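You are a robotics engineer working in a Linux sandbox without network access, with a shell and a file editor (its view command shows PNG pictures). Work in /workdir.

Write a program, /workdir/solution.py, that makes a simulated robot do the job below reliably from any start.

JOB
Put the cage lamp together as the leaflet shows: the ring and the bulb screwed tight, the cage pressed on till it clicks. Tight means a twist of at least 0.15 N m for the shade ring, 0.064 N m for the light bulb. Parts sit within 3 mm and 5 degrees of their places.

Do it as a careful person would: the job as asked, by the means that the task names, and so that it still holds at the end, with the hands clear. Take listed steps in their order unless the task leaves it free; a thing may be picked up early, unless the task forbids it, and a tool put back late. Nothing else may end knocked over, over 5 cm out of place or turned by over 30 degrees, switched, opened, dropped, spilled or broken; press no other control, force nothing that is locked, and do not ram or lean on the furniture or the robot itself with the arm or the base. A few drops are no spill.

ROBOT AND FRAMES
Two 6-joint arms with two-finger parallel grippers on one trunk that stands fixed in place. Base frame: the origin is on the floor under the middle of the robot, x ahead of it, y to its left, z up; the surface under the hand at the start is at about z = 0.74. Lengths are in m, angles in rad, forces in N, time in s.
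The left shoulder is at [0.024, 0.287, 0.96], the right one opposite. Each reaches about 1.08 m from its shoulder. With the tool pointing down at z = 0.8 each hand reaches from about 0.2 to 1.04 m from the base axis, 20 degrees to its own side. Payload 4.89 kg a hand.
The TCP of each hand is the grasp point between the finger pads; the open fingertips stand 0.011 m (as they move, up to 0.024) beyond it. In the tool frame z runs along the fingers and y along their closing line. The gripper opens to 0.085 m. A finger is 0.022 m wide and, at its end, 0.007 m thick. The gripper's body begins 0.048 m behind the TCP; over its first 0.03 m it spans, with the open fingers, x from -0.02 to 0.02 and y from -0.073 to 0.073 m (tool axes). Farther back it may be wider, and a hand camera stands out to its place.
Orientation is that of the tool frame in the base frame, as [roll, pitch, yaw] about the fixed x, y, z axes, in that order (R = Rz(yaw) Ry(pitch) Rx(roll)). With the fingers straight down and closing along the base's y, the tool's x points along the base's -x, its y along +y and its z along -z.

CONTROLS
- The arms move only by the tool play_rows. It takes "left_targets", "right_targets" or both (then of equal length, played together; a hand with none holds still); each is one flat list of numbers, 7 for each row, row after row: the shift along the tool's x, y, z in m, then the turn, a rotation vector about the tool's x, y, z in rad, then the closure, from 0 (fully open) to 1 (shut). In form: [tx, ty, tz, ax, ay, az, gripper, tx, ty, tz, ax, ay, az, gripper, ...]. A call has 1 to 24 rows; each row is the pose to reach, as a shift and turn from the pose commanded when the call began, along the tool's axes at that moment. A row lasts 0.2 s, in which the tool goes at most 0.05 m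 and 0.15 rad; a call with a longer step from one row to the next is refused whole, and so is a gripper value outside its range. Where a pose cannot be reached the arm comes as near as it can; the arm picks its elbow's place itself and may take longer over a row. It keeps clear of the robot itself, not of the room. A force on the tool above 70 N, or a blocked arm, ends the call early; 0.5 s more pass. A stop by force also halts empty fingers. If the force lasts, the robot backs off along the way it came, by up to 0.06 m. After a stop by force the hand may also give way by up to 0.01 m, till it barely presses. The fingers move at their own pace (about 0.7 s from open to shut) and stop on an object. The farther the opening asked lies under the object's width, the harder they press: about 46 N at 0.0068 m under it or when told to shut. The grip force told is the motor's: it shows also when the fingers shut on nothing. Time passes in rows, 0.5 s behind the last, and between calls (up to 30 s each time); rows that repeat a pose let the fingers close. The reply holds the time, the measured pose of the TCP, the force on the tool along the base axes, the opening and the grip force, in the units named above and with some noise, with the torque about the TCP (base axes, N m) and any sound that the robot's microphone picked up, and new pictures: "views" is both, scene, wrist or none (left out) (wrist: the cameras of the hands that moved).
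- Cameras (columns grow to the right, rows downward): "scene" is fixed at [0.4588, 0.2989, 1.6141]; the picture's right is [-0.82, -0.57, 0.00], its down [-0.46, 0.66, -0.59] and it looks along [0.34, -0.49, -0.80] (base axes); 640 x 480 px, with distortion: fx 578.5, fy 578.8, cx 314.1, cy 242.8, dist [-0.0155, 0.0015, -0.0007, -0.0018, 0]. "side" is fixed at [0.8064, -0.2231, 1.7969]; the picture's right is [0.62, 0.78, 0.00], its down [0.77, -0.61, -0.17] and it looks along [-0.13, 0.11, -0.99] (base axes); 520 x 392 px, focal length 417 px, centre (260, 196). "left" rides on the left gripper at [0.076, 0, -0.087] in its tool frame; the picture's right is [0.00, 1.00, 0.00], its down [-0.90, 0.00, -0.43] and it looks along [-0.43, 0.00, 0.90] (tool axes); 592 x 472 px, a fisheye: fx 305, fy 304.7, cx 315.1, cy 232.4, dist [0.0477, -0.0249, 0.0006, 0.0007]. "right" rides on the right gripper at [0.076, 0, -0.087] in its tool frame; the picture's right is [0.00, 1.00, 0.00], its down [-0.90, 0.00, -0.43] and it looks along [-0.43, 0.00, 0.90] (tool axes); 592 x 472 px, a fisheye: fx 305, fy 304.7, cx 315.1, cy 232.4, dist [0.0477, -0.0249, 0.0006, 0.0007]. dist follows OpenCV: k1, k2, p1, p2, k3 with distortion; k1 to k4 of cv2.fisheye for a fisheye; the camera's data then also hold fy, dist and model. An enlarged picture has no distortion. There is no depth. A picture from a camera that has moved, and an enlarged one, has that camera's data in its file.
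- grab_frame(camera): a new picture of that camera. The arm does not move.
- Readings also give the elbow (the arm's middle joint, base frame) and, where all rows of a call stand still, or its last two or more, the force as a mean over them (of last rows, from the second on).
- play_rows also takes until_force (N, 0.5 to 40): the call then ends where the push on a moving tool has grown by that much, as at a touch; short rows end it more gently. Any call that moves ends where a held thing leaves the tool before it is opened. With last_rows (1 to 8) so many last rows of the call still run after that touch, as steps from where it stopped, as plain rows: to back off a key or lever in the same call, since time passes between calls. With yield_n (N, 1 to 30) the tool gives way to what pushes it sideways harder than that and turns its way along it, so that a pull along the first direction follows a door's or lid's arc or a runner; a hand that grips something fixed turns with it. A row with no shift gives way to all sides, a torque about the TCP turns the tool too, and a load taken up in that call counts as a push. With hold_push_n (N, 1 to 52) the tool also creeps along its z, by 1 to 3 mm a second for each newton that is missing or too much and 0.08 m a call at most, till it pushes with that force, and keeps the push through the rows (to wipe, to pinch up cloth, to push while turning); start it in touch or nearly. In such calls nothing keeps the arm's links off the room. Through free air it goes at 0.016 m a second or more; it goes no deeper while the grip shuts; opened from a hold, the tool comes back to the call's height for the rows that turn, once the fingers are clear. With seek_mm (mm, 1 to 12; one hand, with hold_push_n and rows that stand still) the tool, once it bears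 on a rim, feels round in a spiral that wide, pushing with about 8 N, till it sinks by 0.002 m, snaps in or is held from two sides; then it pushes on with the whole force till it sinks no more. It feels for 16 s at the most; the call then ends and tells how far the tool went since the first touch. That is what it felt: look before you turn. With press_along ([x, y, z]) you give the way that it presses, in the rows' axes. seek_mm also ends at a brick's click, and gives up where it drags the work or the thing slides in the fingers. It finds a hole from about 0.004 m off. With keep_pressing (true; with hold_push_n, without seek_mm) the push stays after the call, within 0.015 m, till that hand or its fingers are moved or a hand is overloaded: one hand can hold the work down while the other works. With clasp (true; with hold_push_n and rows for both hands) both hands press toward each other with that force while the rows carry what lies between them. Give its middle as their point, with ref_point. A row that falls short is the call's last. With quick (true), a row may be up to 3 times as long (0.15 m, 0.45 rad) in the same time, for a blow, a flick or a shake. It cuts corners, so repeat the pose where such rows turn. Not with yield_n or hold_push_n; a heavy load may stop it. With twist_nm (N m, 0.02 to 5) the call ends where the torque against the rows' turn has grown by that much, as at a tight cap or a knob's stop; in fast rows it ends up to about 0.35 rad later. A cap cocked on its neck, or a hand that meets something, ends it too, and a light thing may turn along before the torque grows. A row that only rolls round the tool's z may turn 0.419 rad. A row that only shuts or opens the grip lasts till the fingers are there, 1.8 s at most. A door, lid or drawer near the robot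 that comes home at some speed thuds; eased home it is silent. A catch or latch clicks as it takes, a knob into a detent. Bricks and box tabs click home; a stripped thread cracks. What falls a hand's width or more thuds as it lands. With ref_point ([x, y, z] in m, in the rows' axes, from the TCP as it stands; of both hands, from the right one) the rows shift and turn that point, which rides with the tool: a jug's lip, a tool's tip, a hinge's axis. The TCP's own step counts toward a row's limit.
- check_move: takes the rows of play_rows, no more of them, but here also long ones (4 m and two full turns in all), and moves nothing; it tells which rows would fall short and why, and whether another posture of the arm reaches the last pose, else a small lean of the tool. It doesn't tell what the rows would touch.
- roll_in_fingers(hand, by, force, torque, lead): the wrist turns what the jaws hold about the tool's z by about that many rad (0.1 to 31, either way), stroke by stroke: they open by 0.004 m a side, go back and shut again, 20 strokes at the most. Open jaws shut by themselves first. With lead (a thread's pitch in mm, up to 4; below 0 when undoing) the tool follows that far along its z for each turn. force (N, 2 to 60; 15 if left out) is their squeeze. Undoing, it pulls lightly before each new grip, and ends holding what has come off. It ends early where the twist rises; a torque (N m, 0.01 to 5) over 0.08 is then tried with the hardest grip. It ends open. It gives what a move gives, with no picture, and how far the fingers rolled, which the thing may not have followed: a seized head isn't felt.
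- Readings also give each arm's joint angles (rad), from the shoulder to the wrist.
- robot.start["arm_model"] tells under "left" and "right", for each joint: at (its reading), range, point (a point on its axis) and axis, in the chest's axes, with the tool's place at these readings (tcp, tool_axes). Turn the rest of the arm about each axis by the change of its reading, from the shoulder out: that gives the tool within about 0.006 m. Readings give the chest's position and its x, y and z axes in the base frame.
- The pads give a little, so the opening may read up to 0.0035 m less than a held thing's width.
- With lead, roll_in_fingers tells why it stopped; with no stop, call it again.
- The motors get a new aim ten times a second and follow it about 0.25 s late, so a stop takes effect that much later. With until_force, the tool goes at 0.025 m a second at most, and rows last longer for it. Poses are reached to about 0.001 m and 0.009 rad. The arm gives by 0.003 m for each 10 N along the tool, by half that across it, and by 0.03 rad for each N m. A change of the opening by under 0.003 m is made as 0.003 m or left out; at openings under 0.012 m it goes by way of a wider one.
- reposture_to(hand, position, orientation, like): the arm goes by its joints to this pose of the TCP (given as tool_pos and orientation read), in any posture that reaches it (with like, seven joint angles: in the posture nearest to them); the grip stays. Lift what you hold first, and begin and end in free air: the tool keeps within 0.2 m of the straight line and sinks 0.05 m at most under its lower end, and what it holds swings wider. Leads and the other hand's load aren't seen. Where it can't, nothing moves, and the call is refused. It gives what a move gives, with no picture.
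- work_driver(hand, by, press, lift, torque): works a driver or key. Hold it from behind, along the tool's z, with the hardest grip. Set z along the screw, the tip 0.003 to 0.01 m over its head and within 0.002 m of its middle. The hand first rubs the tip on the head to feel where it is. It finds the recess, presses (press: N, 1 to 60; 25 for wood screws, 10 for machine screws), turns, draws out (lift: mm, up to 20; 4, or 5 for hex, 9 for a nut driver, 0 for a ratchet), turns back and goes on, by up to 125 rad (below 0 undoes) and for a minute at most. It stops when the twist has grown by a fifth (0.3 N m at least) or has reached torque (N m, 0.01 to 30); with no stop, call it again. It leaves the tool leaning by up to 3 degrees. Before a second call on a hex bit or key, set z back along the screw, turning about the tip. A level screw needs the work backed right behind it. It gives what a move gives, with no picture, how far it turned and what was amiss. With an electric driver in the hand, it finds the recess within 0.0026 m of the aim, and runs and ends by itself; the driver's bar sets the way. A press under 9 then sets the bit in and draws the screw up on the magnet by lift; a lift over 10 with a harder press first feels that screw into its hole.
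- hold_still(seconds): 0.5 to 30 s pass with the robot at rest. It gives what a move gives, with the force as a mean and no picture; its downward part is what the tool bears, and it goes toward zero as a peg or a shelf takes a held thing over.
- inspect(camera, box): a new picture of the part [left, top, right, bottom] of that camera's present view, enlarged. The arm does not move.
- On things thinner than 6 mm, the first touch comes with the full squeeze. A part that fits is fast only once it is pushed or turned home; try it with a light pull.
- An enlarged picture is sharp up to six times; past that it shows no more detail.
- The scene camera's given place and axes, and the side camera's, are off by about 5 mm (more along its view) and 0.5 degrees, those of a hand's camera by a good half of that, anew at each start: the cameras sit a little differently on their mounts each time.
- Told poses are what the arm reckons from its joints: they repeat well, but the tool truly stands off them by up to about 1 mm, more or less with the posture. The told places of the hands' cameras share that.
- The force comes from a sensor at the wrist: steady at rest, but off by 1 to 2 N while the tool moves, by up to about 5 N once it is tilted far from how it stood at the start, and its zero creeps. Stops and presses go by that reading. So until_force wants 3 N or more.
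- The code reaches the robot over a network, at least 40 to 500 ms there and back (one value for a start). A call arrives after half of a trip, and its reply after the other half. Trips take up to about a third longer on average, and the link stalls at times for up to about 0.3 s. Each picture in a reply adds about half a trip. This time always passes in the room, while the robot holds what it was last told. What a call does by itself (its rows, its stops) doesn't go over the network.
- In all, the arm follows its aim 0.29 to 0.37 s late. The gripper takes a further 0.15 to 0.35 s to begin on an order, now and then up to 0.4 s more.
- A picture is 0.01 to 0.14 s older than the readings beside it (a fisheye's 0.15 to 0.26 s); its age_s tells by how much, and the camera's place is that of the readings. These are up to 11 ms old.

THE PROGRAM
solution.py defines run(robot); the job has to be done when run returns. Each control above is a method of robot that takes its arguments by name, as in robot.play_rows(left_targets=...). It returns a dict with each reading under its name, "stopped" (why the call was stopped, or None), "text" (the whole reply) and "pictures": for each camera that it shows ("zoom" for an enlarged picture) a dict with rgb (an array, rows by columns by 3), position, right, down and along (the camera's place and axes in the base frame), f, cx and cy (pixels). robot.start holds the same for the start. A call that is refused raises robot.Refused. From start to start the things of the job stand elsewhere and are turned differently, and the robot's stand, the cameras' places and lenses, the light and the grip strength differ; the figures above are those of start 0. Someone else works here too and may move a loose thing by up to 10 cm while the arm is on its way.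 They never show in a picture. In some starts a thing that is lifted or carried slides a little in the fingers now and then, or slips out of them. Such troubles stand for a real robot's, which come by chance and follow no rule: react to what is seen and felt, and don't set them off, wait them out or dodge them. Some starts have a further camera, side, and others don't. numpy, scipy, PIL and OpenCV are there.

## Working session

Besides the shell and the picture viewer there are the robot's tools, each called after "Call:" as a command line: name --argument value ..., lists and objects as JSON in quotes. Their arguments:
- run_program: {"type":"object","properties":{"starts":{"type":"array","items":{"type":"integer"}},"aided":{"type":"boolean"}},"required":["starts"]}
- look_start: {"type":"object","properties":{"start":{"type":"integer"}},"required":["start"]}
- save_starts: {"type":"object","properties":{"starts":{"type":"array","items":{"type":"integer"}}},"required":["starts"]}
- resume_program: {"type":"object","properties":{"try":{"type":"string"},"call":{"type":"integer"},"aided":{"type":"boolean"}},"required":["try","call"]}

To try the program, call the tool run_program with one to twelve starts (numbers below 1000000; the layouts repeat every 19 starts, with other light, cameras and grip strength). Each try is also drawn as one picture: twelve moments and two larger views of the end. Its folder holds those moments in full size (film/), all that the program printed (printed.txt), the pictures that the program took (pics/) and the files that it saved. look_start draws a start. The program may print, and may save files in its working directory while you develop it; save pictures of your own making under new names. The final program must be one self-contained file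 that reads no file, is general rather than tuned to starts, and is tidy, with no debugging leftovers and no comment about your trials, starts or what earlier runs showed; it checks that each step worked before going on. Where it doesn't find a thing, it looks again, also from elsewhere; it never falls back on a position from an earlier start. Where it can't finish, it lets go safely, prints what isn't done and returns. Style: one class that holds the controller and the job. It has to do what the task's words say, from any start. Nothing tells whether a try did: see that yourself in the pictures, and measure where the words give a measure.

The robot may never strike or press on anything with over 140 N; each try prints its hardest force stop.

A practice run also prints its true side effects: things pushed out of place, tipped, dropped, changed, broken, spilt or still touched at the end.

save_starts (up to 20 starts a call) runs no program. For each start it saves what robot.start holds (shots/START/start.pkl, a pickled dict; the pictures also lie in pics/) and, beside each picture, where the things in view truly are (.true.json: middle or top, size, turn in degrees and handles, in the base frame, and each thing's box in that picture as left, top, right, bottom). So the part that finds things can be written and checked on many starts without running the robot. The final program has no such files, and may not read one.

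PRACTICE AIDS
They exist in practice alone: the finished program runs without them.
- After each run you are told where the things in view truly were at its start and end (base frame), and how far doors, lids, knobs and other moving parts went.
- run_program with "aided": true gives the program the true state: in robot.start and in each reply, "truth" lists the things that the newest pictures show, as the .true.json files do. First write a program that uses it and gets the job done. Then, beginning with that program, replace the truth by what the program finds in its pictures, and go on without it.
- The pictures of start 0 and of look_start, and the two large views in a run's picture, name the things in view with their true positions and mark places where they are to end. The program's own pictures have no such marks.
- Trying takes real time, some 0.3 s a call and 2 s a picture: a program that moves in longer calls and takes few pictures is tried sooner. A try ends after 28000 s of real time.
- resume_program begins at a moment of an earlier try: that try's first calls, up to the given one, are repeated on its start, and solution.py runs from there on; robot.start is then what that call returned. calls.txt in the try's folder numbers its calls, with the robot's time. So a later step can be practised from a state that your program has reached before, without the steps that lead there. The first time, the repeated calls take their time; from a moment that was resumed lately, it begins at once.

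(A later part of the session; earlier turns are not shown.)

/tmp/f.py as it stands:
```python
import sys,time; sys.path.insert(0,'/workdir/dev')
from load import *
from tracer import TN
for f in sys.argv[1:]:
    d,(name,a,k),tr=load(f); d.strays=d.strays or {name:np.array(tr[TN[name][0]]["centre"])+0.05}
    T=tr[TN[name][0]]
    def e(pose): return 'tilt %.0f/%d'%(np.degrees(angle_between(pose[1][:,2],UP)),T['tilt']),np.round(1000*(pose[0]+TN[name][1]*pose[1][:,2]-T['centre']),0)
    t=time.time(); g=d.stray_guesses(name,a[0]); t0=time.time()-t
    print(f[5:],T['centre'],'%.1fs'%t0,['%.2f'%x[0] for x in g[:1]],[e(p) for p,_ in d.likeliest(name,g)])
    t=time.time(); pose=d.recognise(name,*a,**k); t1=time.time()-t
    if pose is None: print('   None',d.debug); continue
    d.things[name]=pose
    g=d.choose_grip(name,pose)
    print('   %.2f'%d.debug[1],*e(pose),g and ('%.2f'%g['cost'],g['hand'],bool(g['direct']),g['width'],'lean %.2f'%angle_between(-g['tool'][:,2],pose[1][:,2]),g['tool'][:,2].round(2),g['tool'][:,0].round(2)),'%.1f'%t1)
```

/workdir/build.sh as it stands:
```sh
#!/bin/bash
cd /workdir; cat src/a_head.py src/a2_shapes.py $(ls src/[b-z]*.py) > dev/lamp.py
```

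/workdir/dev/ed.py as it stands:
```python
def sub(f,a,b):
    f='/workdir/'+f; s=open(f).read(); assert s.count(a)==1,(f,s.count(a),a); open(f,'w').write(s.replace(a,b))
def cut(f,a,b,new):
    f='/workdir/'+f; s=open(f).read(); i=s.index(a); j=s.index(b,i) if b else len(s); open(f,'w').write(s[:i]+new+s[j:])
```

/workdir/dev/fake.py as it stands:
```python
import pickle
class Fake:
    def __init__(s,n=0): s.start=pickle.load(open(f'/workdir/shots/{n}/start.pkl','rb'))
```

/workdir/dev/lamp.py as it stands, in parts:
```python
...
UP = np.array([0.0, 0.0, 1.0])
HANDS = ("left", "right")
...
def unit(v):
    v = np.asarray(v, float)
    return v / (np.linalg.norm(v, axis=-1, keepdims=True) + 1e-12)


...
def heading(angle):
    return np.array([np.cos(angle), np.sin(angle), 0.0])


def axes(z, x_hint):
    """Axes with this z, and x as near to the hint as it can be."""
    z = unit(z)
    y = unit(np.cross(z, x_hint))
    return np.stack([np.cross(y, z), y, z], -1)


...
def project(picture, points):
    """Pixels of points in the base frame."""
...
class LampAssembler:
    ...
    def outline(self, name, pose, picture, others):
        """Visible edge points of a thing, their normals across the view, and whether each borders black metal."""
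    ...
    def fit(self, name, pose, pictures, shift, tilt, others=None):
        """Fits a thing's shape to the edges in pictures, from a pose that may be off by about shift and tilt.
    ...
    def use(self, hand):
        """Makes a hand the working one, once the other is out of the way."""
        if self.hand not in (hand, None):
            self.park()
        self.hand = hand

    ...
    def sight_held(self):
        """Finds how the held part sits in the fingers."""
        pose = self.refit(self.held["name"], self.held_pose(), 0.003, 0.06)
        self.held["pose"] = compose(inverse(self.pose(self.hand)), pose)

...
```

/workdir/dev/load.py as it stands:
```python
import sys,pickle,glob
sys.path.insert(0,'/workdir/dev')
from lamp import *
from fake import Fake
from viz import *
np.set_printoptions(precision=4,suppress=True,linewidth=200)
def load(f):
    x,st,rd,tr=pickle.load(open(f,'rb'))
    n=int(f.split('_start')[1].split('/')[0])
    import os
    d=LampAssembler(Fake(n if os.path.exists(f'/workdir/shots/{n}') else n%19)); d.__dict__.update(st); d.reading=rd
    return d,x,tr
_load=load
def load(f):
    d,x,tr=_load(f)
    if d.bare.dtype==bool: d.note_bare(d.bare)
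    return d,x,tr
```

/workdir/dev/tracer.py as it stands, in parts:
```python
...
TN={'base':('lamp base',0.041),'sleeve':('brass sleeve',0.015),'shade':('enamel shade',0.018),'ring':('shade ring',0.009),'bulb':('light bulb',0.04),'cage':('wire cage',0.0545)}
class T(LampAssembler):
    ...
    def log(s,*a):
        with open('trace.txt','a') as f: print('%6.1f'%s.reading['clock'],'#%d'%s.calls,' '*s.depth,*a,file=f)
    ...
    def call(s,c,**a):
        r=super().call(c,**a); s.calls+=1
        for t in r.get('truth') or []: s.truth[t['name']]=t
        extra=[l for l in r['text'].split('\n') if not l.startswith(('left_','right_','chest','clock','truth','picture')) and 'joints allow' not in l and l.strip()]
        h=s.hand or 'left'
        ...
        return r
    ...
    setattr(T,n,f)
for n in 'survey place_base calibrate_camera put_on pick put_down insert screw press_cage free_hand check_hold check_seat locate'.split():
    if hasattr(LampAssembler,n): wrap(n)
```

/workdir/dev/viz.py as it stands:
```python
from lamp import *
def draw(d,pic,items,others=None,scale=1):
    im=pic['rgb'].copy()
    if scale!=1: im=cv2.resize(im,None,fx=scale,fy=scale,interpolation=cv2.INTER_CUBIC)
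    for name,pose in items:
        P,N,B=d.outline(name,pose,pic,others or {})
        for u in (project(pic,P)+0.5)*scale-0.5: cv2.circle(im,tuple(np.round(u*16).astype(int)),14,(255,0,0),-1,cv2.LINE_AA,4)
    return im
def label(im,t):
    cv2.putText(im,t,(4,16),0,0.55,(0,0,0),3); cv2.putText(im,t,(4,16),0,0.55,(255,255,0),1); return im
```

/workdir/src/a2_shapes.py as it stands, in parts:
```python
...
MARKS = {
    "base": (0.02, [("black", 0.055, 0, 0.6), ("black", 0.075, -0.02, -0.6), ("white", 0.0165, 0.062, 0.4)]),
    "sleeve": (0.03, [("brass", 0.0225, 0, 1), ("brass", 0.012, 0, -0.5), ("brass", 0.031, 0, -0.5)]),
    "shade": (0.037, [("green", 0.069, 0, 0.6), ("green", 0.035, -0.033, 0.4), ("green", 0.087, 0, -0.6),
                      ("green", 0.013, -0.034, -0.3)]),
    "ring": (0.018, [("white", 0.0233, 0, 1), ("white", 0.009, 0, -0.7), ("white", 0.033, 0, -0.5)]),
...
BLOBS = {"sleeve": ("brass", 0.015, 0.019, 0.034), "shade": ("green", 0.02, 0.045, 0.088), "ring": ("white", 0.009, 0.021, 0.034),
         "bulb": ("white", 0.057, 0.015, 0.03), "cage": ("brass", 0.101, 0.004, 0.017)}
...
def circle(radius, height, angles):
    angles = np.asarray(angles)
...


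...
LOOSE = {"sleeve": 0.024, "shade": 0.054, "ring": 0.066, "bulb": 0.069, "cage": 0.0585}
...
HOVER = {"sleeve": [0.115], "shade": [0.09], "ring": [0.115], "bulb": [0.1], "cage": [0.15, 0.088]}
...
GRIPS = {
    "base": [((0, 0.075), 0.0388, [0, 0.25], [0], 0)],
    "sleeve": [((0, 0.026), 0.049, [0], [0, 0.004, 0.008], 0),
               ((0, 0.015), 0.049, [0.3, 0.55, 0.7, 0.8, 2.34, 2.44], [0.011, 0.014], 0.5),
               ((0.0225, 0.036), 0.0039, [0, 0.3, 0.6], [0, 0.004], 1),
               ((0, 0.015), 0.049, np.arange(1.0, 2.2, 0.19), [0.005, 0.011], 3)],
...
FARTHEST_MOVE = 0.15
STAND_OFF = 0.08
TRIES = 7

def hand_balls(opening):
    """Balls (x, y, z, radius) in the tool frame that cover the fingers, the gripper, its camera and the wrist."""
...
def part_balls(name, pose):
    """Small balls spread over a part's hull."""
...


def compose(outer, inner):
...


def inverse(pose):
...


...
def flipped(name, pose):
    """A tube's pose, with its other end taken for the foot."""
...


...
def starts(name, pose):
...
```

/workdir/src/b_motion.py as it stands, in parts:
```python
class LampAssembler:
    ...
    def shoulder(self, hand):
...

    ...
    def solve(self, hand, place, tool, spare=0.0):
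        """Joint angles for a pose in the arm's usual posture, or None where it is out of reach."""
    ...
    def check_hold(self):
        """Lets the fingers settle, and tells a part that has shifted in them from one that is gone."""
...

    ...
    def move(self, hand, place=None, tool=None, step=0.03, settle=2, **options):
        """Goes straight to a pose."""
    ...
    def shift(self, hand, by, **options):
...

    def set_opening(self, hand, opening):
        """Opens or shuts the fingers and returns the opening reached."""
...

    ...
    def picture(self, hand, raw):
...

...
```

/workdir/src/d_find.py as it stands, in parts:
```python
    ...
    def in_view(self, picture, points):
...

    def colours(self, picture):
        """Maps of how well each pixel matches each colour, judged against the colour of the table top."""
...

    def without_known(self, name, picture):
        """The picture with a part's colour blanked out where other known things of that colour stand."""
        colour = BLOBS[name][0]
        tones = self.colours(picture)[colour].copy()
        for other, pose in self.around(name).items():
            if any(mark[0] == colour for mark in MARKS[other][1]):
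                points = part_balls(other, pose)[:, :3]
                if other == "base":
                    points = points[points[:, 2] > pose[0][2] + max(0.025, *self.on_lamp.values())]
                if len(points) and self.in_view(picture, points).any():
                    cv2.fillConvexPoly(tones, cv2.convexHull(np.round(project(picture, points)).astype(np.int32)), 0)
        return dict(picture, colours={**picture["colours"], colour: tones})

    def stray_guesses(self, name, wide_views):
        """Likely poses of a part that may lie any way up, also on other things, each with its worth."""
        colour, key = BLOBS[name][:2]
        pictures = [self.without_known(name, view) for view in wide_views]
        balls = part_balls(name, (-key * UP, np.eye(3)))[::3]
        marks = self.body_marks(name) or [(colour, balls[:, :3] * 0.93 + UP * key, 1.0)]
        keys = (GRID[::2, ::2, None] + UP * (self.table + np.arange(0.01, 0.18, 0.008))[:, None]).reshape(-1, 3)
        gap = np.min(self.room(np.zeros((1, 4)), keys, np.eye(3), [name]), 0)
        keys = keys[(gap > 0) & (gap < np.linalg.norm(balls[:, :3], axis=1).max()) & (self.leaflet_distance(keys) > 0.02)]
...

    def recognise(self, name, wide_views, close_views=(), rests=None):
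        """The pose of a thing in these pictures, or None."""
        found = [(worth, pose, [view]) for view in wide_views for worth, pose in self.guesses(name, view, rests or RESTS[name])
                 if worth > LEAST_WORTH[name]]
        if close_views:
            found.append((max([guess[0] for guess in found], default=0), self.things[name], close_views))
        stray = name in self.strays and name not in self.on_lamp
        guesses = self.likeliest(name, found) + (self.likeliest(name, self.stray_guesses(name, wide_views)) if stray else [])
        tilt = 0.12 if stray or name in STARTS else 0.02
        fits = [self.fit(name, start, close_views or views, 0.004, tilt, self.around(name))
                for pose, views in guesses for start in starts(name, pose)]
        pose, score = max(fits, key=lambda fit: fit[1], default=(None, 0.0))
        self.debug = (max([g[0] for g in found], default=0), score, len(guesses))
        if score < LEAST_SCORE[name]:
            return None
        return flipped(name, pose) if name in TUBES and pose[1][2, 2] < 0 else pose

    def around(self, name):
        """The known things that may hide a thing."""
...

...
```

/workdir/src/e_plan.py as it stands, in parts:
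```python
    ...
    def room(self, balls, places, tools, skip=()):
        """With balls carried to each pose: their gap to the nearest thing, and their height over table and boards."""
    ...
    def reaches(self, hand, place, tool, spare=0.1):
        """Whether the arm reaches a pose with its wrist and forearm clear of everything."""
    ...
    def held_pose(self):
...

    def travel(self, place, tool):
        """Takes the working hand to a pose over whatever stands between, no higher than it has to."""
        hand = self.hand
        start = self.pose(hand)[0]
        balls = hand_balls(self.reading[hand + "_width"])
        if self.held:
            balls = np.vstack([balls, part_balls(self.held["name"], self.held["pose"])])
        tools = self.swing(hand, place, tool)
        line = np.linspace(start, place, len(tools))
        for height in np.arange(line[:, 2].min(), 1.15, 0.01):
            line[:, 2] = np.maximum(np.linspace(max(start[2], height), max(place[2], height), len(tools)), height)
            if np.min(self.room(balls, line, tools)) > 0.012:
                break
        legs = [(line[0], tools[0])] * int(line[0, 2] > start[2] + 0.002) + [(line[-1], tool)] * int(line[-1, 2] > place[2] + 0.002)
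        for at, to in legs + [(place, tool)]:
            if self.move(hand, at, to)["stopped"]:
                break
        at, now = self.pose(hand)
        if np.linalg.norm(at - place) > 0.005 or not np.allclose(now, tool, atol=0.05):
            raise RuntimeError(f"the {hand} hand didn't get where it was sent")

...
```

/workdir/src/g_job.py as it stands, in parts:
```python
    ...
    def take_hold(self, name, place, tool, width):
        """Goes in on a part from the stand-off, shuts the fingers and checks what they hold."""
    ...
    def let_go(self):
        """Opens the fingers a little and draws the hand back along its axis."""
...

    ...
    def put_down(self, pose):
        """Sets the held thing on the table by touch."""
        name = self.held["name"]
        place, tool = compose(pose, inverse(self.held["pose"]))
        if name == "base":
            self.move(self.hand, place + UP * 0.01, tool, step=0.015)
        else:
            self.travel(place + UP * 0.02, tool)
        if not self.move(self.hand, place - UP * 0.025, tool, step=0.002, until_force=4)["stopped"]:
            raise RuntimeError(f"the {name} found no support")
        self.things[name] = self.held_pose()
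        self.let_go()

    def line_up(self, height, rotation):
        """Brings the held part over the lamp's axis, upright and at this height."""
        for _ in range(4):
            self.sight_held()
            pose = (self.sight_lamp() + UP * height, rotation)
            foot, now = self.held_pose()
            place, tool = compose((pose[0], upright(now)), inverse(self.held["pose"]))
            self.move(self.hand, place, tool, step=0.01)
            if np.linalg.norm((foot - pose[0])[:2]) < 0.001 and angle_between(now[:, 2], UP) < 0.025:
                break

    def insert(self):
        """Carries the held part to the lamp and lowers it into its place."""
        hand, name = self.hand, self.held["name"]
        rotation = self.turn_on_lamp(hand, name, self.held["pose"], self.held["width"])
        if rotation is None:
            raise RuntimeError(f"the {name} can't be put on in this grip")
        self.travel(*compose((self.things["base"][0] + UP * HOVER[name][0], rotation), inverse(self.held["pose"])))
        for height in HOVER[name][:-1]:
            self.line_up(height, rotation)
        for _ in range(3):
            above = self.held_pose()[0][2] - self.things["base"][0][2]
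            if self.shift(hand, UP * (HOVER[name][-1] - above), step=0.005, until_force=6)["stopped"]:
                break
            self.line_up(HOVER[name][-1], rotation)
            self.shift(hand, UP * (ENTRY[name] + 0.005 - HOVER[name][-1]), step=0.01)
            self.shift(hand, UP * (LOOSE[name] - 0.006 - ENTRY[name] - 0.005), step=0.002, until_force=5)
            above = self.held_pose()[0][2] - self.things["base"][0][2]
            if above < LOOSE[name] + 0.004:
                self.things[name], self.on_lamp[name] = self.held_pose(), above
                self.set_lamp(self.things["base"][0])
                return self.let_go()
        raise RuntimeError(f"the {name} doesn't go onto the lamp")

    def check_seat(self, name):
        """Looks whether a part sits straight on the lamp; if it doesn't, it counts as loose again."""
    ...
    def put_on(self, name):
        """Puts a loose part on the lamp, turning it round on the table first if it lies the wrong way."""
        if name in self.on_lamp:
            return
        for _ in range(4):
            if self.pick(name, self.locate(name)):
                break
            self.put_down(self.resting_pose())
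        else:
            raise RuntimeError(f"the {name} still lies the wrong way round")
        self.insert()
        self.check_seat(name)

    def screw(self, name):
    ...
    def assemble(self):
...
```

View /workdir/v/a.png

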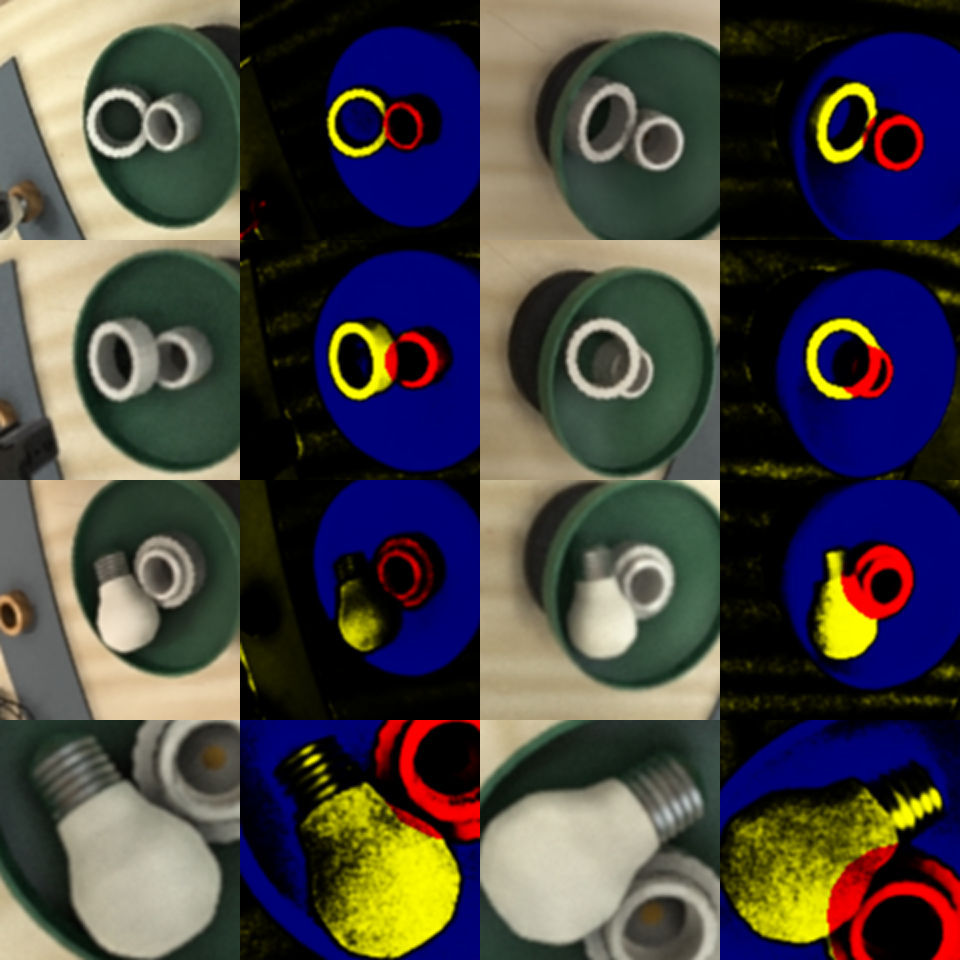

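```bash
cd /workdir; PYTHONPATH=dev python - <<'E'
from ed import *
cut('src/d_find.py','''    def without_known(''','''    def stray_guesses''','''    def cover(self, picture, points):
        """Which pixels lie within the outline of a group of points."""
        mask = np.zeros(picture["rgb"].shape[:2], np.uint8)
        if self.in_view(picture, points).any():
            cv2.fillConvexPoly(mask, cv2.convexHull(np.round(project(picture, points)).astype(np.int32)), 1)
        return mask > 0

    def without_known(self, name, picture):
        """The picture with the map of a part's colour cleared of what is known to be something else."""
        colour, maps, others = BLOBS[name][0], self.colours(picture), self.around(name)
        tones = maps[colour].copy()
        if colour == "white" and "shade" in others:
            bowl = self.cover(picture, others["shade"][0] + circle(0.072, 0.037, np.arange(24) * np.pi / 12))
            tones[bowl] = ((1 - maps["green"]) * (1 - maps["black"]))[bowl]
        for other, pose in others.items():
            if any(mark[0] == colour for mark in MARKS[other][1]):
                points = part_balls(other, pose)[:, :3]
                if other == "base":
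                    points = points[points[:, 2] > pose[0][2] + max(0.025, *self.on_lamp.values())]
                tones[self.cover(picture, points)] = 0
        if self.leaflet is not None:
            foot, rotation, half = self.leaflet
            face = np.array([(0.37 * rise, side, rise) for rise in (0, 0.14, 0.27) for side in np.linspace(-half, half, 7)])
            tones[self.cover(picture, foot + face @ rotation.T)] = 0
        return dict(picture, colours={**maps, colour: tones})

''')
sub('src/d_find.py','''        fits = [self.fit(name, start, close_views or views, 0.004, tilt, self.around(name))
                for pose, views in guesses for start in starts(name, pose)]
''','''        fits = [self.fit_in_full(name, start, close_views or views, tilt) for pose, views in guesses for start in starts(name, pose)]
''')
sub('src/d_find.py','''    def recognise(''','''    def fit_in_full(self, name, pose, pictures, tilt):
        """A fit whose score is lowered where other things would hide much of the outline."""
        others = self.around(name)
        pose, score = self.fit(name, pose, pictures, 0.004, tilt, others)
        shown, whole = (sum(len(self.outline(name, pose, p, hiding)[0]) for p in pictures) for hiding in (others, {}))
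        return pose, score * min(1.0, 1.4 * shown / max(whole, 1))

    def recognise(''')
# low carry
sub('src/e_plan.py','''    def travel(self, place, tool):
        """Takes the working hand to a pose over whatever stands between, no higher than it has to."""
        hand = self.hand
        start = self.pose(hand)[0]
        balls = hand_balls(self.reading[hand + "_width"])
        if self.held:
            balls = np.vstack([balls, part_balls(self.held["name"], self.held["pose"])])
''','''    def load_balls(self):
        """Balls that cover the working hand and what it holds."""
        balls = hand_balls(self.reading[self.hand + "_width"])
        return np.vstack([balls, part_balls(self.held["name"], self.held["pose"])]) if self.held else balls

    def carry_low(self, toward):
        """Carries the held part level toward a place as far as the way is free, so that a fall would be short."""
        start, tool = self.pose(self.hand)
        line = np.linspace(start, np.r_[toward[:2], start[2]], 40)
        gap, height = self.room(self.load_balls(), line, tool)
        open_way = np.minimum.accumulate(np.minimum(gap, height)) > 0.01
        roomy = self.room(part_balls(self.held["name"], self.held["pose"])[::4], line, tool, self.things.keys() - self.on_lamp.keys())[0] > 0.07
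        for k in np.flatnonzero(open_way & roomy & (gap > 0.025))[::-1]:
            if self.reaches(self.hand, line[k], tool):
                self.move(self.hand, line[k], step=0.02)
                break

    def travel(self, place, tool):
        """Takes the working hand to a pose over whatever stands between, no higher than it has to."""
        hand, balls = self.hand, self.load_balls()
        start = self.pose(hand)[0]
''')
sub('src/e_plan.py','''        roomy = self.room(part_balls(self.held["name"], self.held["pose"])[::4], line, tool, self.things.keys() - self.on_lamp.keys())[0] > 0.07
        for k in np.flatnonzero(open_way & roomy & (gap > 0.025))[::-1]:
''','''        part = line[:, None] + part_balls(self.held["name"], self.held["pose"])[:, :3] @ tool.T
        off_lamp = np.linalg.norm((part - self.things["base"][0])[..., :2], axis=2).min(1) > 0.12
        for k in np.flatnonzero(open_way & off_lamp & (gap > 0.02))[::-1]:
''')
sub('src/g_job.py','''        self.travel(*compose((self.things["base"][0] + UP * HOVER[name][0], rotation), inverse(self.held["pose"])))
''','''        place, tool = compose((self.things["base"][0] + UP * HOVER[name][0], rotation), inverse(self.held["pose"]))
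        self.carry_low(place)
        self.shift(hand, UP * max(place[2] - self.pose(hand)[0][2], 0), step=0.02)
        self.travel(place, tool)
''')
# upside-down ring
sub('src/g_job.py','''            if above < LOOSE[name] + 0.004:
''','''            if name == "ring" and above < LOOSE[name] - 0.0045:
                return False
            if above < LOOSE[name] + 0.004:
''')
sub('src/g_job.py','''                return self.let_go()
        raise RuntimeError(f"the {name} doesn't go onto the lamp")
''','''                self.let_go()
                return True
        raise RuntimeError(f"the {name} doesn't go onto the lamp")

    def turn_over(self):
        """Passes the held ring to the other hand, which takes it from its other end."""
        giver, held = self.hand, self.held
        taker, side = HANDS[giver == "left"], np.sign(self.shoulder(giver)[1])
        self.travel(HAND_OVER, axes([0, -side, 0], UP))
        self.sight_held()
        pose = flipped(held["name"], self.held_pose())
        (_, height), width = GRIPS[held["name"]][0][:2]
        place, tool = pose[0] + pose[1][:, 2] * height, axes(-pose[1][:, 2], heading(np.pi))
        self.hand, self.held = taker, None
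        try:
            self.set_opening(taker, width + 0.018)
            self.travel(place - 2 * STAND_OFF * tool[:, 2], tool)
            width = self.take_hold(held["name"], place, tool, width)
        except RuntimeError:
            self.let_go()
            self.hand, self.held = giver, held
            raise
        self.hand = giver
        self.let_go()
        self.shift(giver, [0, side * 0.1, 0])
        self.use(taker)
        self.held = dict(held, width=width, pose=compose(inverse(self.pose(taker)), pose))
        self.sight_held()
''')
sub('src/g_job.py','''        """Carries the held part to the lamp and lowers it into its place."""''','''        """Carries the held part to the lamp and lowers it into its place. Returns False for a ring that misses the thread."""''')
sub('src/g_job.py','''        self.insert()
        self.check_seat(name)
''','''        if not self.insert():
            self.turn_over()
            if not self.insert():
                raise RuntimeError(f"the {name} misses the thread either way up")
        self.check_seat(name)
''')
sub('src/a2_shapes.py','STAND_OFF = 0.08\n','HAND_OVER = np.array([0.66, 0.0, 1.05])\nSTAND_OFF = 0.08\n')
E
./build.sh
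python /tmp/f.py runs/022_start27/0444_rec_ring.pkl runs/022_start48/0394_rec_ring.pkl runs/022_start4/0{790,817}_rec_bulb.pkl runs/022_start4/04*ring.pkl | cut -c1-260
cat > /tmp/g.py <<'E'
import sys; sys.path.insert(0,'/workdir/dev')
from load import *
d,x,tr=load('runs/022_start2/0519_rec_ring.pkl')
for P in ([.66,0,1.05],[.55,0,1.05],[.6,0,1.0],[.72,0,1.05]):
  for h,s in (('left',1),('right',-1)):
    for nm,xh in (('up',UP),('dn',-UP),('back',heading(np.pi)),('fwd',heading(0))):
        j=d.solve(h,np.array(P),axes([0,-s,0],xh),0.1); print(P,h,nm,None if j is None else j.round(2))
E
python /tmp/g.py | head -16; for r in runs/021_start{40,41,42,46,47,49,14,20,38,39}; do awk '/screw ring/{f=1} f&&/stop:/{print $(NF-6); exit}' $r/trace.txt; done | tr '\n' ' '
```

```text
022_start27/0444_rec_ring.pkl [0.732, -0.1, 0.817] 0.8s ['1.59'] [('tilt 54/26', array([-0.,  2.,  5.])), ('tilt 64/26', array([0., 1., 5.])), ('tilt 83/26', array([-0.,  3.,  5.])), ('tilt 61/26', array([-2.,  5.,  9.])), ('tilt 6/26', array([0., 2., 5.]))]
   0.77 tilt 27/26 [-1. -1. -2.] ('0.62', 'right', True, 0.0536, 'lean 0.00', array([-0.08, -0.44, -0.89]), array([-0.24, -0.86,  0.45])) 5.9
022_start48/0394_rec_ring.pkl [0.734, 0.0, 0.826] 0.9s ['1.36'] [('tilt 57/15', array([-0., -1., -2.])), ('tilt 39/15', array([-1., -2.,  2.])), ('tilt 21/15', array([-3., -2., -1.])), ('tilt 77/15', array([-1., -3., -1.])), ('tilt 3/15', array([-1.,  0., -1.]
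   0.70 tilt 15/15 [-1. -0. -3.] ('0.28', 'left', True, 0.0536, 'lean 0.00', array([ 0.08,  0.24, -0.97]), array([-0.28, -0.93, -0.26])) 6.2
022_start4/0790_rec_bulb.pkl [0.768, -0.058, 0.824] 1.3s ['1.70'] [('tilt 78/78', array([ 2., -2., -1.])), ('tilt 101/78', array([2., 3., 4.])), ('tilt 80/78', array([ 9., 15.,  3.])), ('tilt 58/78', array([32.,  4., -6.]))]
   0.70 tilt 71/78 [ 1. -3. -3.] ('5.09', 'right', False, 0.046, 'lean 1.20', array([-0.47,  0.64, -0.61]), array([-0.75, -0.66, -0.12])) 6.1
022_start4/0817_rec_bulb.pkl [0.768, -0.058, 0.824] 1.2s ['1.78'] [('tilt 84/78', array([ 1., -1.,  3.])), ('tilt 103/78', array([5., 1., 7.])), ('tilt 59/78', array([ 3., -2., -6.])), ('tilt 93/78', array([ 5., 13.,  7.]))]
   0.58 tilt 64/78 [ 2. -1. -4.] None 5.2
[0.66, 0, 1.05] left up None
[0.66, 0, 1.05] left dn [0.07 0.9  0.   1.45 3.92 0.07 0.  ]
[0.66, 0, 1.05] left back [0.07 0.9  0.   1.45 3.92 0.07 1.57]
[0.66, 0, 1.05] left fwd [ 0.07  0.9   0.    1.45  3.92  0.07 -1.57]
[0.66, 0, 1.05] right up None
[0.66, 0, 1.05] right dn [0.07 0.9  0.   1.45 3.92 0.07 0.  ]
[0.66, 0, 1.05] right back [0.07 0.9  0.   1.45 3.92 0.07 1.57]
[0.66, 0, 1.05] right fwd [ 0.07  0.9   0.    1.45  3.92  0.07 -1.57]
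[0.55, 0, 1.05] left up None
[0.55, 0, 1.05] left dn [0.09 0.74 0.   1.81 4.12 0.09 0.  ]
[0.55, 0, 1.05] left back [0.09 0.74 0.   1.81 4.12 0.09 1.57]
[0.55, 0, 1.05] left fwd [ 0.09  0.74  0.    1.81  4.12  0.09 -1.57]
[0.55, 0, 1.05] right up None
[0.55, 0, 1.05] right dn [0.09 0.74 0.   1.81 4.12 0.09 0.  ]
[0.55, 0, 1.05] right back [0.09 0.74 0.   1.81 4.12 0.09 1.57]
[0.55, 0, 1.05] right fwd [ 0.09  0.74  0.    1.81  4.12  0.09 -1.57]
0.8313] 0.835] 0.8336] 0.8325] 0.8314] 0.8303] 0.8331] 0.8304] 0.8308] 0.8308] Traceback (most recent call last):
  File "/tmp/f.py", line 8, in <module>
    t=time.time(); g=d.stray_guesses(name,a[0]); t0=time.time()-t
                     ~~~~~~~~~~~~~~~^^^^^^^^^^^
  File "/workdir/dev/lamp.py", line 755, in stray_guesses
    worth = self.over_views(name, pictures, keys, lambda picture, shown: self.blob_worth(name, picture, keys[shown]))
  File "/workdir/dev/lamp.py", line 718, in over_views
    return total / count - np.linalg.norm((keys - self.strays[name])[:, :2], axis=1)
                                                  ~~~~~~~~~~~^^^^^^
KeyError: 'ring'
```

```bash
cd /workdir; cat > /tmp/g.py <<'E'
import sys; sys.path.insert(0,'/workdir/dev')
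from load import *
d,x,tr=load('runs/022_start2/0519_rec_ring.pkl')
print(np.array(d.model['left']['range']).T)
P=np.array([.62,0,1.05])
for s,(g,t) in ((1,HANDS),(-1,HANDS[::-1])):
  for z in ([0.5,-s*.87,0],[-0.5,-s*.87,0],[0,-s*.87,-0.5],[0,-s*.87,0.5]):
    z=unit(z); A=axes(z,-UP); B=axes(-z,np.cross(z,UP)*-s)
    f=lambda j: None if j is None else j.round(1)
    print(g,z.round(1),f(d.solve(g,P,A,0.1)),f(d.solve(t,P,B,0.1)),f(d.solve(t,P+0.16*z,B,0.1)),B[:,0].round(1))
E
python /tmp/g.py
```

```text
[[-2.9671 -1.6581  0.      0.0349 -1.1519 -2.9671 -3.0543]
 [ 2.9671  1.9548  0.      2.8623  4.7648  2.9671  3.0543]]
left [ 0.5 -0.9  0. ] [ 0.2  0.7  0.   1.9  4.2  0.7 -0. ] [0.1 0.8 0.  1.  0.2 0.4 1.6] [-0.1  1.   0.   0.6  0.1  0.6  1.6] [0.9 0.5 0. ]
left [-0.5 -0.9  0. ] None [ 0.2  0.7  0.   1.9  4.2  0.7 -1.6] [-0.2  0.5  0.   2.3  4.4  0.3 -1.6] [ 0.9 -0.5 -0. ]
left [ 0.  -0.9 -0.5] [ 0.1  0.4  0.   1.8  2.4  0.5 -1.3] [ 0.1  0.7  0.   1.9  2.4 -0.5  2.9] [-0.1  1.1  0.   1.3 -0.6  0.5  0.2] [1. 0. 0.]
left [ 0.  -0.9  0.5] [ 0.1  0.7  0.   1.9  2.4 -0.5 -1.8] [ 0.1  0.4  0.   1.8  2.4  0.5 -2.9] [-0.1  0.2  0.   1.7  1.7  0.5  2.9] [ 1.  0. -0.]
right [0.5 0.9 0. ] [0.2 0.7 0.  1.9 4.2 0.7 0. ] [0.1 0.8 0.  1.  0.2 0.4 1.6] [-0.1  1.   0.   0.6  0.1  0.6  1.6] [ 0.9 -0.5  0. ]
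right [-0.5  0.9  0. ] None [ 0.2  0.7  0.   1.9  4.2  0.7 -1.6] [-0.2  0.5  0.   2.3  4.4  0.3 -1.6] [ 0.9  0.5 -0. ]
right [ 0.   0.9 -0.5] [ 0.1  0.4  0.   1.8  2.4  0.5 -1.3] [ 0.1  0.7  0.   1.9  2.4 -0.5  2.9] [-0.1  1.1  0.   1.3 -0.6  0.5  0.2] [ 1. -0.  0.]
right [0.  0.9 0.5] [ 0.1  0.7  0.   1.9  2.4 -0.5 -1.8] [ 0.1  0.4  0.   1.8  2.4  0.5 -2.9] [-0.1  0.2  0.   1.7  1.7  0.5  2.9] [ 1.  0. -0.]
```

```bash
cd /workdir; PYTHONPATH=dev python - <<'E'
from ed import *
sub('src/g_job.py','self.travel(HAND_OVER, axes([0, -side, 0], UP))','self.travel(HAND_OVER, axes(heading(-0.9 * side), -UP))')
sub('src/g_job.py','axes(-pose[1][:, 2], heading(np.pi))','axes(-pose[1][:, 2], self.pose(giver)[1][:, 1] * np.sign(self.pose(giver)[1][0, 1]))')
sub('src/g_job.py','''        self.shift(giver, [0, side * 0.1, 0])
''','')
sub('src/a2_shapes.py','[0.66, 0.0, 1.05]','[0.62, 0.0, 1.05]')
sub('dev/tracer.py',"check_seat locate'","check_seat locate turn_over carry_low'")
E
./build.sh
cat > dev/dropper.py <<'E'
import sys
sys.path.insert(0,'/workdir/dev')
from tracer import *
class D(T):
    todo=None; left=None; flip=True
    def insert(s):
        name=s.held['name']
        if s.todo is None:
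            s.rng=np.random.default_rng(int(s.robot.start['pictures']['left']['rgb'].sum())%9973)
            s.todo=list(PARTS); s.flip=s.rng.random()<FLIP
        if name=='ring' and s.flip:
            s.flip=False; s.turn_over()
        elif name in s.todo:
            s.todo.remove(name); s.left=s.rng.integers(3,20)
        try: return super().insert()
        finally: s.left=None
    def play(s,hand,poses,**o):
        if s.left is None: return super().play(hand,poses,**o)
        if s.left>=len(poses)-2:
            s.left-=len(poses)-2; return super().play(hand,poses,**o)
        n=s.left; s.left=None; h=s.held; name=h['name']
        if n: super().play(hand,poses[:n],**o)
        s.closure[hand]=float(np.clip(1-(h['width']+0.008)/0.085,0,1)); s.held=None
        super().play(hand,poses[n:n+4]); at=s.pose(hand)[0]
        s.shift(hand,UP*0.04); s.set_opening(hand,0.0); s.held=h
        s.call('grab_frame',camera='scene'); s.log('DROP',name,at.round(2),s.truth.get(TN[name][0]))
        s.check_hold()
    def line_up(s,*a):
        s.left=None; return super().line_up(*a)
PARTS=['sleeve','shade','ring','bulb','cage']; FLIP=0.5
def run(robot):
    D(robot).assemble()
E
cp dev/dropper.py solution.py
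```

```text
(no output)
```

Call:
run_program --starts '[27,1,3,5,10,13]' --aided true

```text
start 27: the program ran to its end; ended at 1146 s after 617 calls; force stops 0; side effects: none; picture: runs/023_start27/film.png
truly, at the start (base frame, m): lamp base middle [0.809, -0.097, 0.781], turned -67.0 degrees; brass sleeve middle [0.705, 0.186, 0.761], turned -83.0 degrees; enamel shade middle [0.851, 0.179, 0.764], turned -177.0 degrees; shade ring middle [0.654, -0.385, 0.754], turned -153.0 degrees; light bulb middle [0.8, -0.341, 0.786], turned 10.0 degrees; wire cage middle [0.902, -0.317, 0.776], turned -25.0 degrees; shade board middle [0.794, 0.197, 0.743], turned -83.0 degrees; bulb board middle [0.8, -0.341, 0.752], turned -80.0 degrees
truly, at the end (base frame, m): lamp base middle [0.732, -0.054, 0.781], turned -67.0 degrees; brass sleeve middle [0.732, -0.053, 0.779], turned -78.0 degrees; enamel shade middle [0.733, -0.054, 0.812], turned 81.0 degrees; shade ring middle [0.732, -0.054, 0.806], turned -153.0 degrees; light bulb middle [0.732, -0.054, 0.838], turned -143.0 degrees; wire cage middle [0.732, -0.054, 0.852], turned -179.0 degrees; bulb board middle [0.8, -0.341, 0.752], turned -80.0 degrees; shade board middle [0.794, 0.196, 0.743], turned -83.0 degrees
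Trouble: the sleeve has slipped from the fingers.
Trouble: the sleeve isn't in sight.
Trouble: the shade has slipped from the fingers.
Trouble: the ring has slipped from the fingers.
Trouble: the bulb has slipped from the fingers.
Trouble: the cage has slipped from the fingers.
The lamp is put together.

start 1: the program ran to its end; ended at 1150 s after 602 calls; force stops 0; side effects: none; picture: runs/023_start1/film.png
truly, at the start (base frame, m): lamp base middle [0.78, -0.041, 0.781], turned 42.0 degrees; brass sleeve middle [0.709, 0.251, 0.761], turned -86.0 degrees; enamel shade middle [0.837, 0.274, 0.764], turned -178.0 degrees; shade ring middle [0.727, -0.309, 0.755], turned -55.0 degrees; light bulb middle [0.799, -0.288, 0.786], turned 6.0 degrees; wire cage middle [0.883, -0.257, 0.776], turned -79.0 degrees; shade board middle [0.799, 0.257, 0.743], turned -86.0 degrees; bulb board middle [0.799, -0.288, 0.752], turned -84.0 degrees
truly, at the end (base frame, m): lamp base middle [0.751, -0.029, 0.781], turned 42.0 degrees; brass sleeve middle [0.75, -0.029, 0.779], turned 131.0 degrees; enamel shade middle [0.751, -0.029, 0.812], turned 78.0 degrees; shade ring middle [0.751, -0.029, 0.806], turned -53.0 degrees; light bulb middle [0.751, -0.029, 0.838], turned 19.0 degrees; wire cage middle [0.751, -0.029, 0.852], turned -180.0 degrees; bulb board middle [0.799, -0.288, 0.752], turned -84.0 degrees; shade board middle [0.799, 0.257, 0.743], turned -86.0 degrees
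Trouble: the sleeve is no longer where it was.
Trouble: the sleeve has slipped from the fingers.
Trouble: the shade has slipped from the fingers.
Trouble: a pose is out of the left hand's reach.
Trouble: the ring has slipped from the fingers.
Trouble: the cage has slipped from the fingers.
The lamp is put together.

start 3: the program ran to its end; ended at 1289 s after 627 calls; force stops 0; side effects: none; picture: runs/023_start3/film.png
truly, at the start (base frame, m): lamp base middle [0.847, 0.067, 0.781], turned -43.0 degrees; brass sleeve middle [0.782, 0.338, 0.761], turned 29.0 degrees; enamel shade middle [0.923, 0.321, 0.764], turned -175.0 degrees; shade ring middle [0.716, -0.238, 0.753], turned -134.0 degrees; light bulb middle [0.83, -0.17, 0.786], turned 0.0 degrees; wire cage middle [0.925, -0.207, 0.776], turned 54.0 degrees; bulb board middle [0.83, -0.17, 0.752], turned -90.0 degrees; shade board middle [0.861, 0.359, 0.743], turned -98.0 degrees
truly, at the end (base frame, m): lamp base middle [0.751, 0.024, 0.781], turned -46.0 degrees; brass sleeve middle [0.751, 0.024, 0.779], turned -59.0 degrees; enamel shade middle [0.751, 0.024, 0.812], turned 83.0 degrees; shade ring middle [0.751, 0.024, 0.806], turned -114.0 degrees; light bulb middle [0.751, 0.024, 0.838], turned -106.0 degrees; wire cage middle [0.751, 0.024, 0.852], turned 60.0 degrees; shade board middle [0.861, 0.359, 0.743], turned -98.0 degrees
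Trouble: the sleeve has slipped from the fingers.
Trouble: the shade has slipped from the fingers.
Trouble: the bulb has slipped from the fingers.
Trouble: the cage has slipped from the fingers.
The lamp is put together.

start 5: the program ran to its end; ended at 1361 s after 592 calls; force stops 0; side effects: cl bulb on the floor; picture: runs/023_start5/film.png
truly, at the start (base frame, m): lamp base middle [0.868, 0.038, 0.781], turned 33.0 degrees; brass sleeve middle [0.772, 0.305, 0.761], turned -6.0 degrees; enamel shade middle [0.901, 0.286, 0.764], turned -175.0 degrees; shade ring middle [0.704, -0.254, 0.755], turned -121.0 degrees; light bulb middle [0.845, -0.253, 0.765], turned 135.0 degrees; wire cage middle [0.982, -0.187, 0.774], turned 127.0 degrees; bulb board middle [0.83, -0.22, 0.752], turned -90.0 degrees; shade board middle [0.814, 0.298, 0.743], turned -88.0 degrees
truly, at the end (base frame, m): lamp base middle [0.765, 0.001, 0.781], turned 32.0 degrees; brass sleeve middle [0.764, 0.001, 0.779], turned -12.0 degrees; enamel shade middle [0.764, 0.001, 0.812], turned -175.0 degrees; shade ring middle [0.765, 0.001, 0.806], turned -173.0 degrees; light bulb middle [0.495, -0.034, 0.02], turned -91.0 degrees; wire cage middle [0.982, -0.187, 0.774], turned 127.0 degrees; shade board middle [0.814, 0.298, 0.743], turned -88.0 degrees; bulb board middle [0.829, -0.22, 0.752], turned -90.0 degrees
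Trouble: the sleeve has slipped from the fingers.
Trouble: the shade has slipped from the fingers.
Trouble: the ring has slipped from the fingers.
Trouble: the ring is no longer where it was.
Trouble: the fingers met something on their way to the bulb.
Trouble: the bulb has slipped from the fingers.
Trouble: the bulb isn't in sight.
Trouble: the bulb isn't in sight.
Trouble: the bulb isn't in sight.
Trouble: the bulb isn't in sight.
Trouble: the bulb isn't in sight.
Not done: screwing in the bulb, pressing on the cage.

start 10: the program ran to its end; ended at 1049 s after 518 calls; force stops 0; side effects: none; picture: runs/023_start10/film.png
truly, at the start (base frame, m): lamp base middle [0.777, 0.061, 0.781], turned 78.0 degrees; brass sleeve middle [0.691, 0.278, 0.761], turned -63.0 degrees; enamel shade middle [0.818, 0.269, 0.764], turned -101.0 degrees; shade ring middle [0.667, -0.269, 0.755], turned -64.0 degrees; light bulb middle [0.853, -0.28, 0.761], turned 4.0 degrees; wire cage middle [0.896, -0.179, 0.776], turned -145.0 degrees; shade board middle [0.774, 0.278, 0.743], turned -101.0 degrees; bulb board middle [0.78, -0.22, 0.752], turned -90.0 degrees
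truly, at the end (base frame, m): lamp base middle [0.739, 0.043, 0.781], turned 78.0 degrees; brass sleeve middle [0.739, 0.043, 0.779], turned 132.0 degrees; enamel shade middle [0.739, 0.043, 0.812], turned 109.0 degrees; shade ring middle [0.713, -0.096, 0.749], turned 35.0 degrees; light bulb middle [0.853, -0.28, 0.761], turned 4.0 degrees; wire cage middle [0.896, -0.179, 0.776], turned -145.0 degrees; bulb board middle [0.78, -0.22, 0.752], turned -90.0 degrees; shade board middle [0.774, 0.278, 0.743], turned -101.0 degrees
Trouble: the sleeve has slipped from the fingers.
Trouble: the shade has slipped from the fingers.
Trouble: a pose is out of the left hand's reach.
Trouble: the ring has slipped from the fingers.
Trouble: a pose is out of the left hand's reach.
Trouble: a pose is out of the left hand's reach.
Trouble: a pose is out of the left hand's reach.
Trouble: a pose is out of the left hand's reach.
Trouble: a pose is out of the left hand's reach.
Not done: screwing on the ring, screwing in the bulb, pressing on the cage.

start 13: the program ran to its end; ended at 1317 s after 672 calls; force stops 0; side effects: none; picture: runs/023_start13/film.png
truly, at the start (base frame, m): lamp base middle [0.811, -0.032, 0.781], turned -129.0 degrees; brass sleeve middle [0.693, 0.203, 0.761], turned -81.0 degrees; enamel shade middle [0.832, 0.205, 0.764], turned -10.0 degrees; shade ring middle [0.738, -0.303, 0.755], turned 78.0 degrees; light bulb middle [0.806, -0.388, 0.763], turned -43.0 degrees; wire cage middle [0.881, -0.391, 0.773], turned -1.0 degrees; bulb board middle [0.804, -0.328, 0.752], turned -87.0 degrees; shade board middle [0.782, 0.216, 0.743], turned -81.0 degrees
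truly, at the end (base frame, m): lamp base middle [0.764, -0.008, 0.781], turned -129.0 degrees; brass sleeve middle [0.764, -0.007, 0.779], turned -63.0 degrees; enamel shade middle [0.765, -0.008, 0.812], turned -162.0 degrees; shade ring middle [0.764, -0.008, 0.806], turned 56.0 degrees; light bulb middle [0.764, -0.008, 0.838], turned 165.0 degrees; wire cage middle [0.764, -0.008, 0.852], turned -119.0 degrees; bulb board middle [0.804, -0.328, 0.752], turned -87.0 degrees; shade board middle [0.782, 0.216, 0.743], turned -81.0 degrees
Trouble: the sleeve is no longer where it was.
Trouble: the sleeve has slipped from the fingers.
Trouble: the shade has slipped from the fingers.
Trouble: the shade has slipped from the fingers.
Trouble: a pose is out of the left hand's reach.
Trouble: the ring has slipped from the fingers.
Trouble: the bulb has slipped from the fingers.
Trouble: the cage has slipped from the fingers.
The lamp is put together.
```

```bash
cd /workdir; for d in runs/023_*; do echo == $d; grep DROP $d/trace.txt | sed "s/'name.*'centre'//; s/'size.*'tilt'/tilt/; s/, 'foot.*//" | cut -c14-110; done; grep -A9 -m1 " turn_over" runs/023_start10/trace.txt | cut -c1-170; echo; grep -A7 " turn_over" runs/023_start3/trace.txt | cut -c1-150 | head -24; grep -B12 -m1 "isn't in sight" runs/023_start27/trace.txt | cut -c1-170;  grep -B6 -m1 "met something" runs/023_start5/trace.txt | cut -c1-220; grep -B4 -m1 "ring is no" runs/023_start5/trace.txt | cut -c1-220
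```

```text
== runs/023_start1
  DROP sleeve [ 0.75 -0.03  0.88] {: [0.697, 0.046, 0.765], tilt: 90
   DROP shade [0.76 0.09 0.82] {: [0.764, 0.174, 0.764], tilt: 0
   DROP ring [ 0.75 -0.06  0.88] {: [0.738, -0.139, 0.749], tilt: 0
   DROP cage [ 0.81 -0.13  0.95] {: [0.837, -0.153, 0.77], tilt: 103
== runs/023_start10
  DROP sleeve [0.71 0.19 0.8 ] {: [0.661, 0.147, 0.755], tilt: 0
  DROP shade [0.7  0.09 0.89] {: [0.782, 0.147, 0.767], tilt: 3
   DROP ring [0.74 0.04 0.88] {: [0.718, -0.06, 0.864], tilt: 0
== runs/023_start13
  DROP shade [0.73 0.04 0.89] {: [0.815, 0.092, 0.766], tilt: 11
    DROP ring [ 0.75 -0.18  0.8 ] {: [0.744, -0.221, 0.749], tilt: 0
   DROP bulb [ 0.76 -0.01  0.91] {: [0.809, -0.268, 0.762], tilt: 85
   DROP cage [ 0.8  -0.15  0.95] {: [0.896, -0.326, 0.776], tilt: 103
== runs/023_start27
 DROP sleeve [ 0.73 -0.05  0.88] {: [0.733, -0.055, 0.779], tilt: 0
  DROP shade [0.79 0.06 0.89] {: [0.791, 0.132, 0.764], tilt: 0
   DROP ring [ 0.7  -0.2   0.88] {: [0.717, -0.201, 0.749], tilt: 0
   DROP bulb [ 0.73 -0.05  0.91] {: [0.722, -0.054, 0.847], tilt: 23
   DROP cage [ 0.83 -0.2   0.94] {: [0.792, -0.17, 0.77], tilt: 103
== runs/023_start3
 DROP sleeve [0.76 0.01 0.88] {: [0.747, 0.193, 0.755], tilt: 180
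   DROP shade [0.83 0.16 0.82] {: [0.87, 0.274, 0.764], tilt: 0
   DROP bulb [ 0.78 -0.04  0.91] {: [0.797, -0.081, 0.76], tilt: 78
   DROP cage [ 0.79 -0.15  0.95] {: [0.831, -0.027, 0.771], tilt: 95
== runs/023_start5
 DROP sleeve [0.76 0.03 0.88] {: [0.79, 0.114, 0.755], tilt: 0
  DROP shade [0.74 0.06 0.89] {: [0.808, 0.142, 0.758], tilt: 0
    DROP ring [ 0.73 -0.15  0.8 ] {: [0.726, -0.16, 0.754], tilt: 12
   DROP bulb [ 0.79 -0.19  0.91] {: [0.511, -0.093, 0.02], tilt: 78
 408.4 #219    turn_over
 413.2 #221      refit ring 0.50 d [-0.9 -0.5 -0.3] 0.3 err [-1.   0.1 -0.3] tilt 91.0/90
 419.4 #224     !! turn_over a pose is out of the left hand's reach
 419.4 #224    !! put_on a pose is out of the left hand's reach
 419.4 #224   !! screw a pose is out of the left hand's reach
 419.4 #224  free_hand
 421.4 #225   put_down
 428.7 #227      stop: ['stopped in row 12 (right hand): the force on the tool changed by as much as was asked; the commanded pose now '] [0.6672, -0.2693, 0.7715] [-0.2,
 432.2 #229  survey
 441.3 #235    recognise shade 0.97/0.48/1 (array([0.741, 0.041, 0.791]), 'err [ 2.2 -2.3 -2.9] tilt 0.7/0')

 160.3 #93    recognise ring 0.98/0.78/1 (array([ 0.651, -0.389,  0.743]), 'err [-2.9 -1.9 -2.3] tilt 14.3/11')
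 160.3 #93    recognise holder 0.00/0.00/0 None
 160.3 #93    recognise bulb 1.86/0.92/5 (array([ 0.799, -0.342,  0.748]), 'err [-2.2 -0.5  1.7] tilt 2.4/0')
 160.3 #93    recognise cage 2.13/0.60/4 (array([ 0.921, -0.27 ,  0.789]), 'err [-2.9 -1.3 -0.1] tilt 104.3/103')
 160.3 #93    recognise sleeve 0.00/0.00/0 None
 173.9 #99    recognise sleeve 0.00/0.00/0 None
 189.5 #107    recognise sleeve 0.00/0.00/0 None
 197.2 #113    recognise sleeve 0.00/0.47/4 (array([ 0.736, -0.05 ,  0.791]), 'err [-1.6 -3.2 23.6] tilt 37.8/0')
 203.5 #115  put_on sleeve
 203.5 #115   locate sleeve
 212.3 #122     recognise sleeve 0.00/0.29/1 None
 212.3 #122     recognise sleeve 0.00/0.00/0 None
 212.3 #122    !! locate the sleeve isn't in sight
 820.9 #362    pick bulb
 820.9 #362      grip bulb ('right', 'cost 3.70', 'direct', False, 'w', 0.046, 0.064, 'z', array([ 0.13,  0.02, -0.99]), 'x', array([-0.99, -0.03, -0.13]), 'lean 1.50') 0.3s
 833.6 #366      refit bulb 0.63 d [-0.4 -0.2  1.8] 0.7 err [ 0.8  1.2 -0.8] tilt 79.2/78
 837.3 #368      refit bulb 0.68 d [-0.5  0.1  0.9] 0.6 err [ 0.4  1.3 -0.3] tilt 79.8/78
 842.5 #370       stop: ['stopped in row 10 (right hand): the force on the tool changed by as much as was asked; the commanded pose now '] [0.8607, -0.2508, 0.7813] [0.4, -0.9, 0.0] 0.02 0.0644 None
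 842.5 #370      hold 0.0644 [0.4, -0.9, 0.0]
 842.5 #370     !! pick the fingers met something on their way to the bulb
 522.8 #246    pick ring
 522.8 #246      grip ring ('right', 'cost 0.02', 'direct', True, 'w', 0.0536, 0.072, 'z', array([ 0.02, -0.18, -0.98]), 'x', array([-0.88, -0.48,  0.07]), 'lean 0.00') 0.3s
 537.8 #250      refit ring 0.62 d [-0.4 -0.2  0.4] 0.3 err [-0.   1.3 -0.7] tilt 10.7/12
 541.7 #252      refit ring FAILED 0.09
 541.7 #252     !! pick the ring is no longer where it was
```

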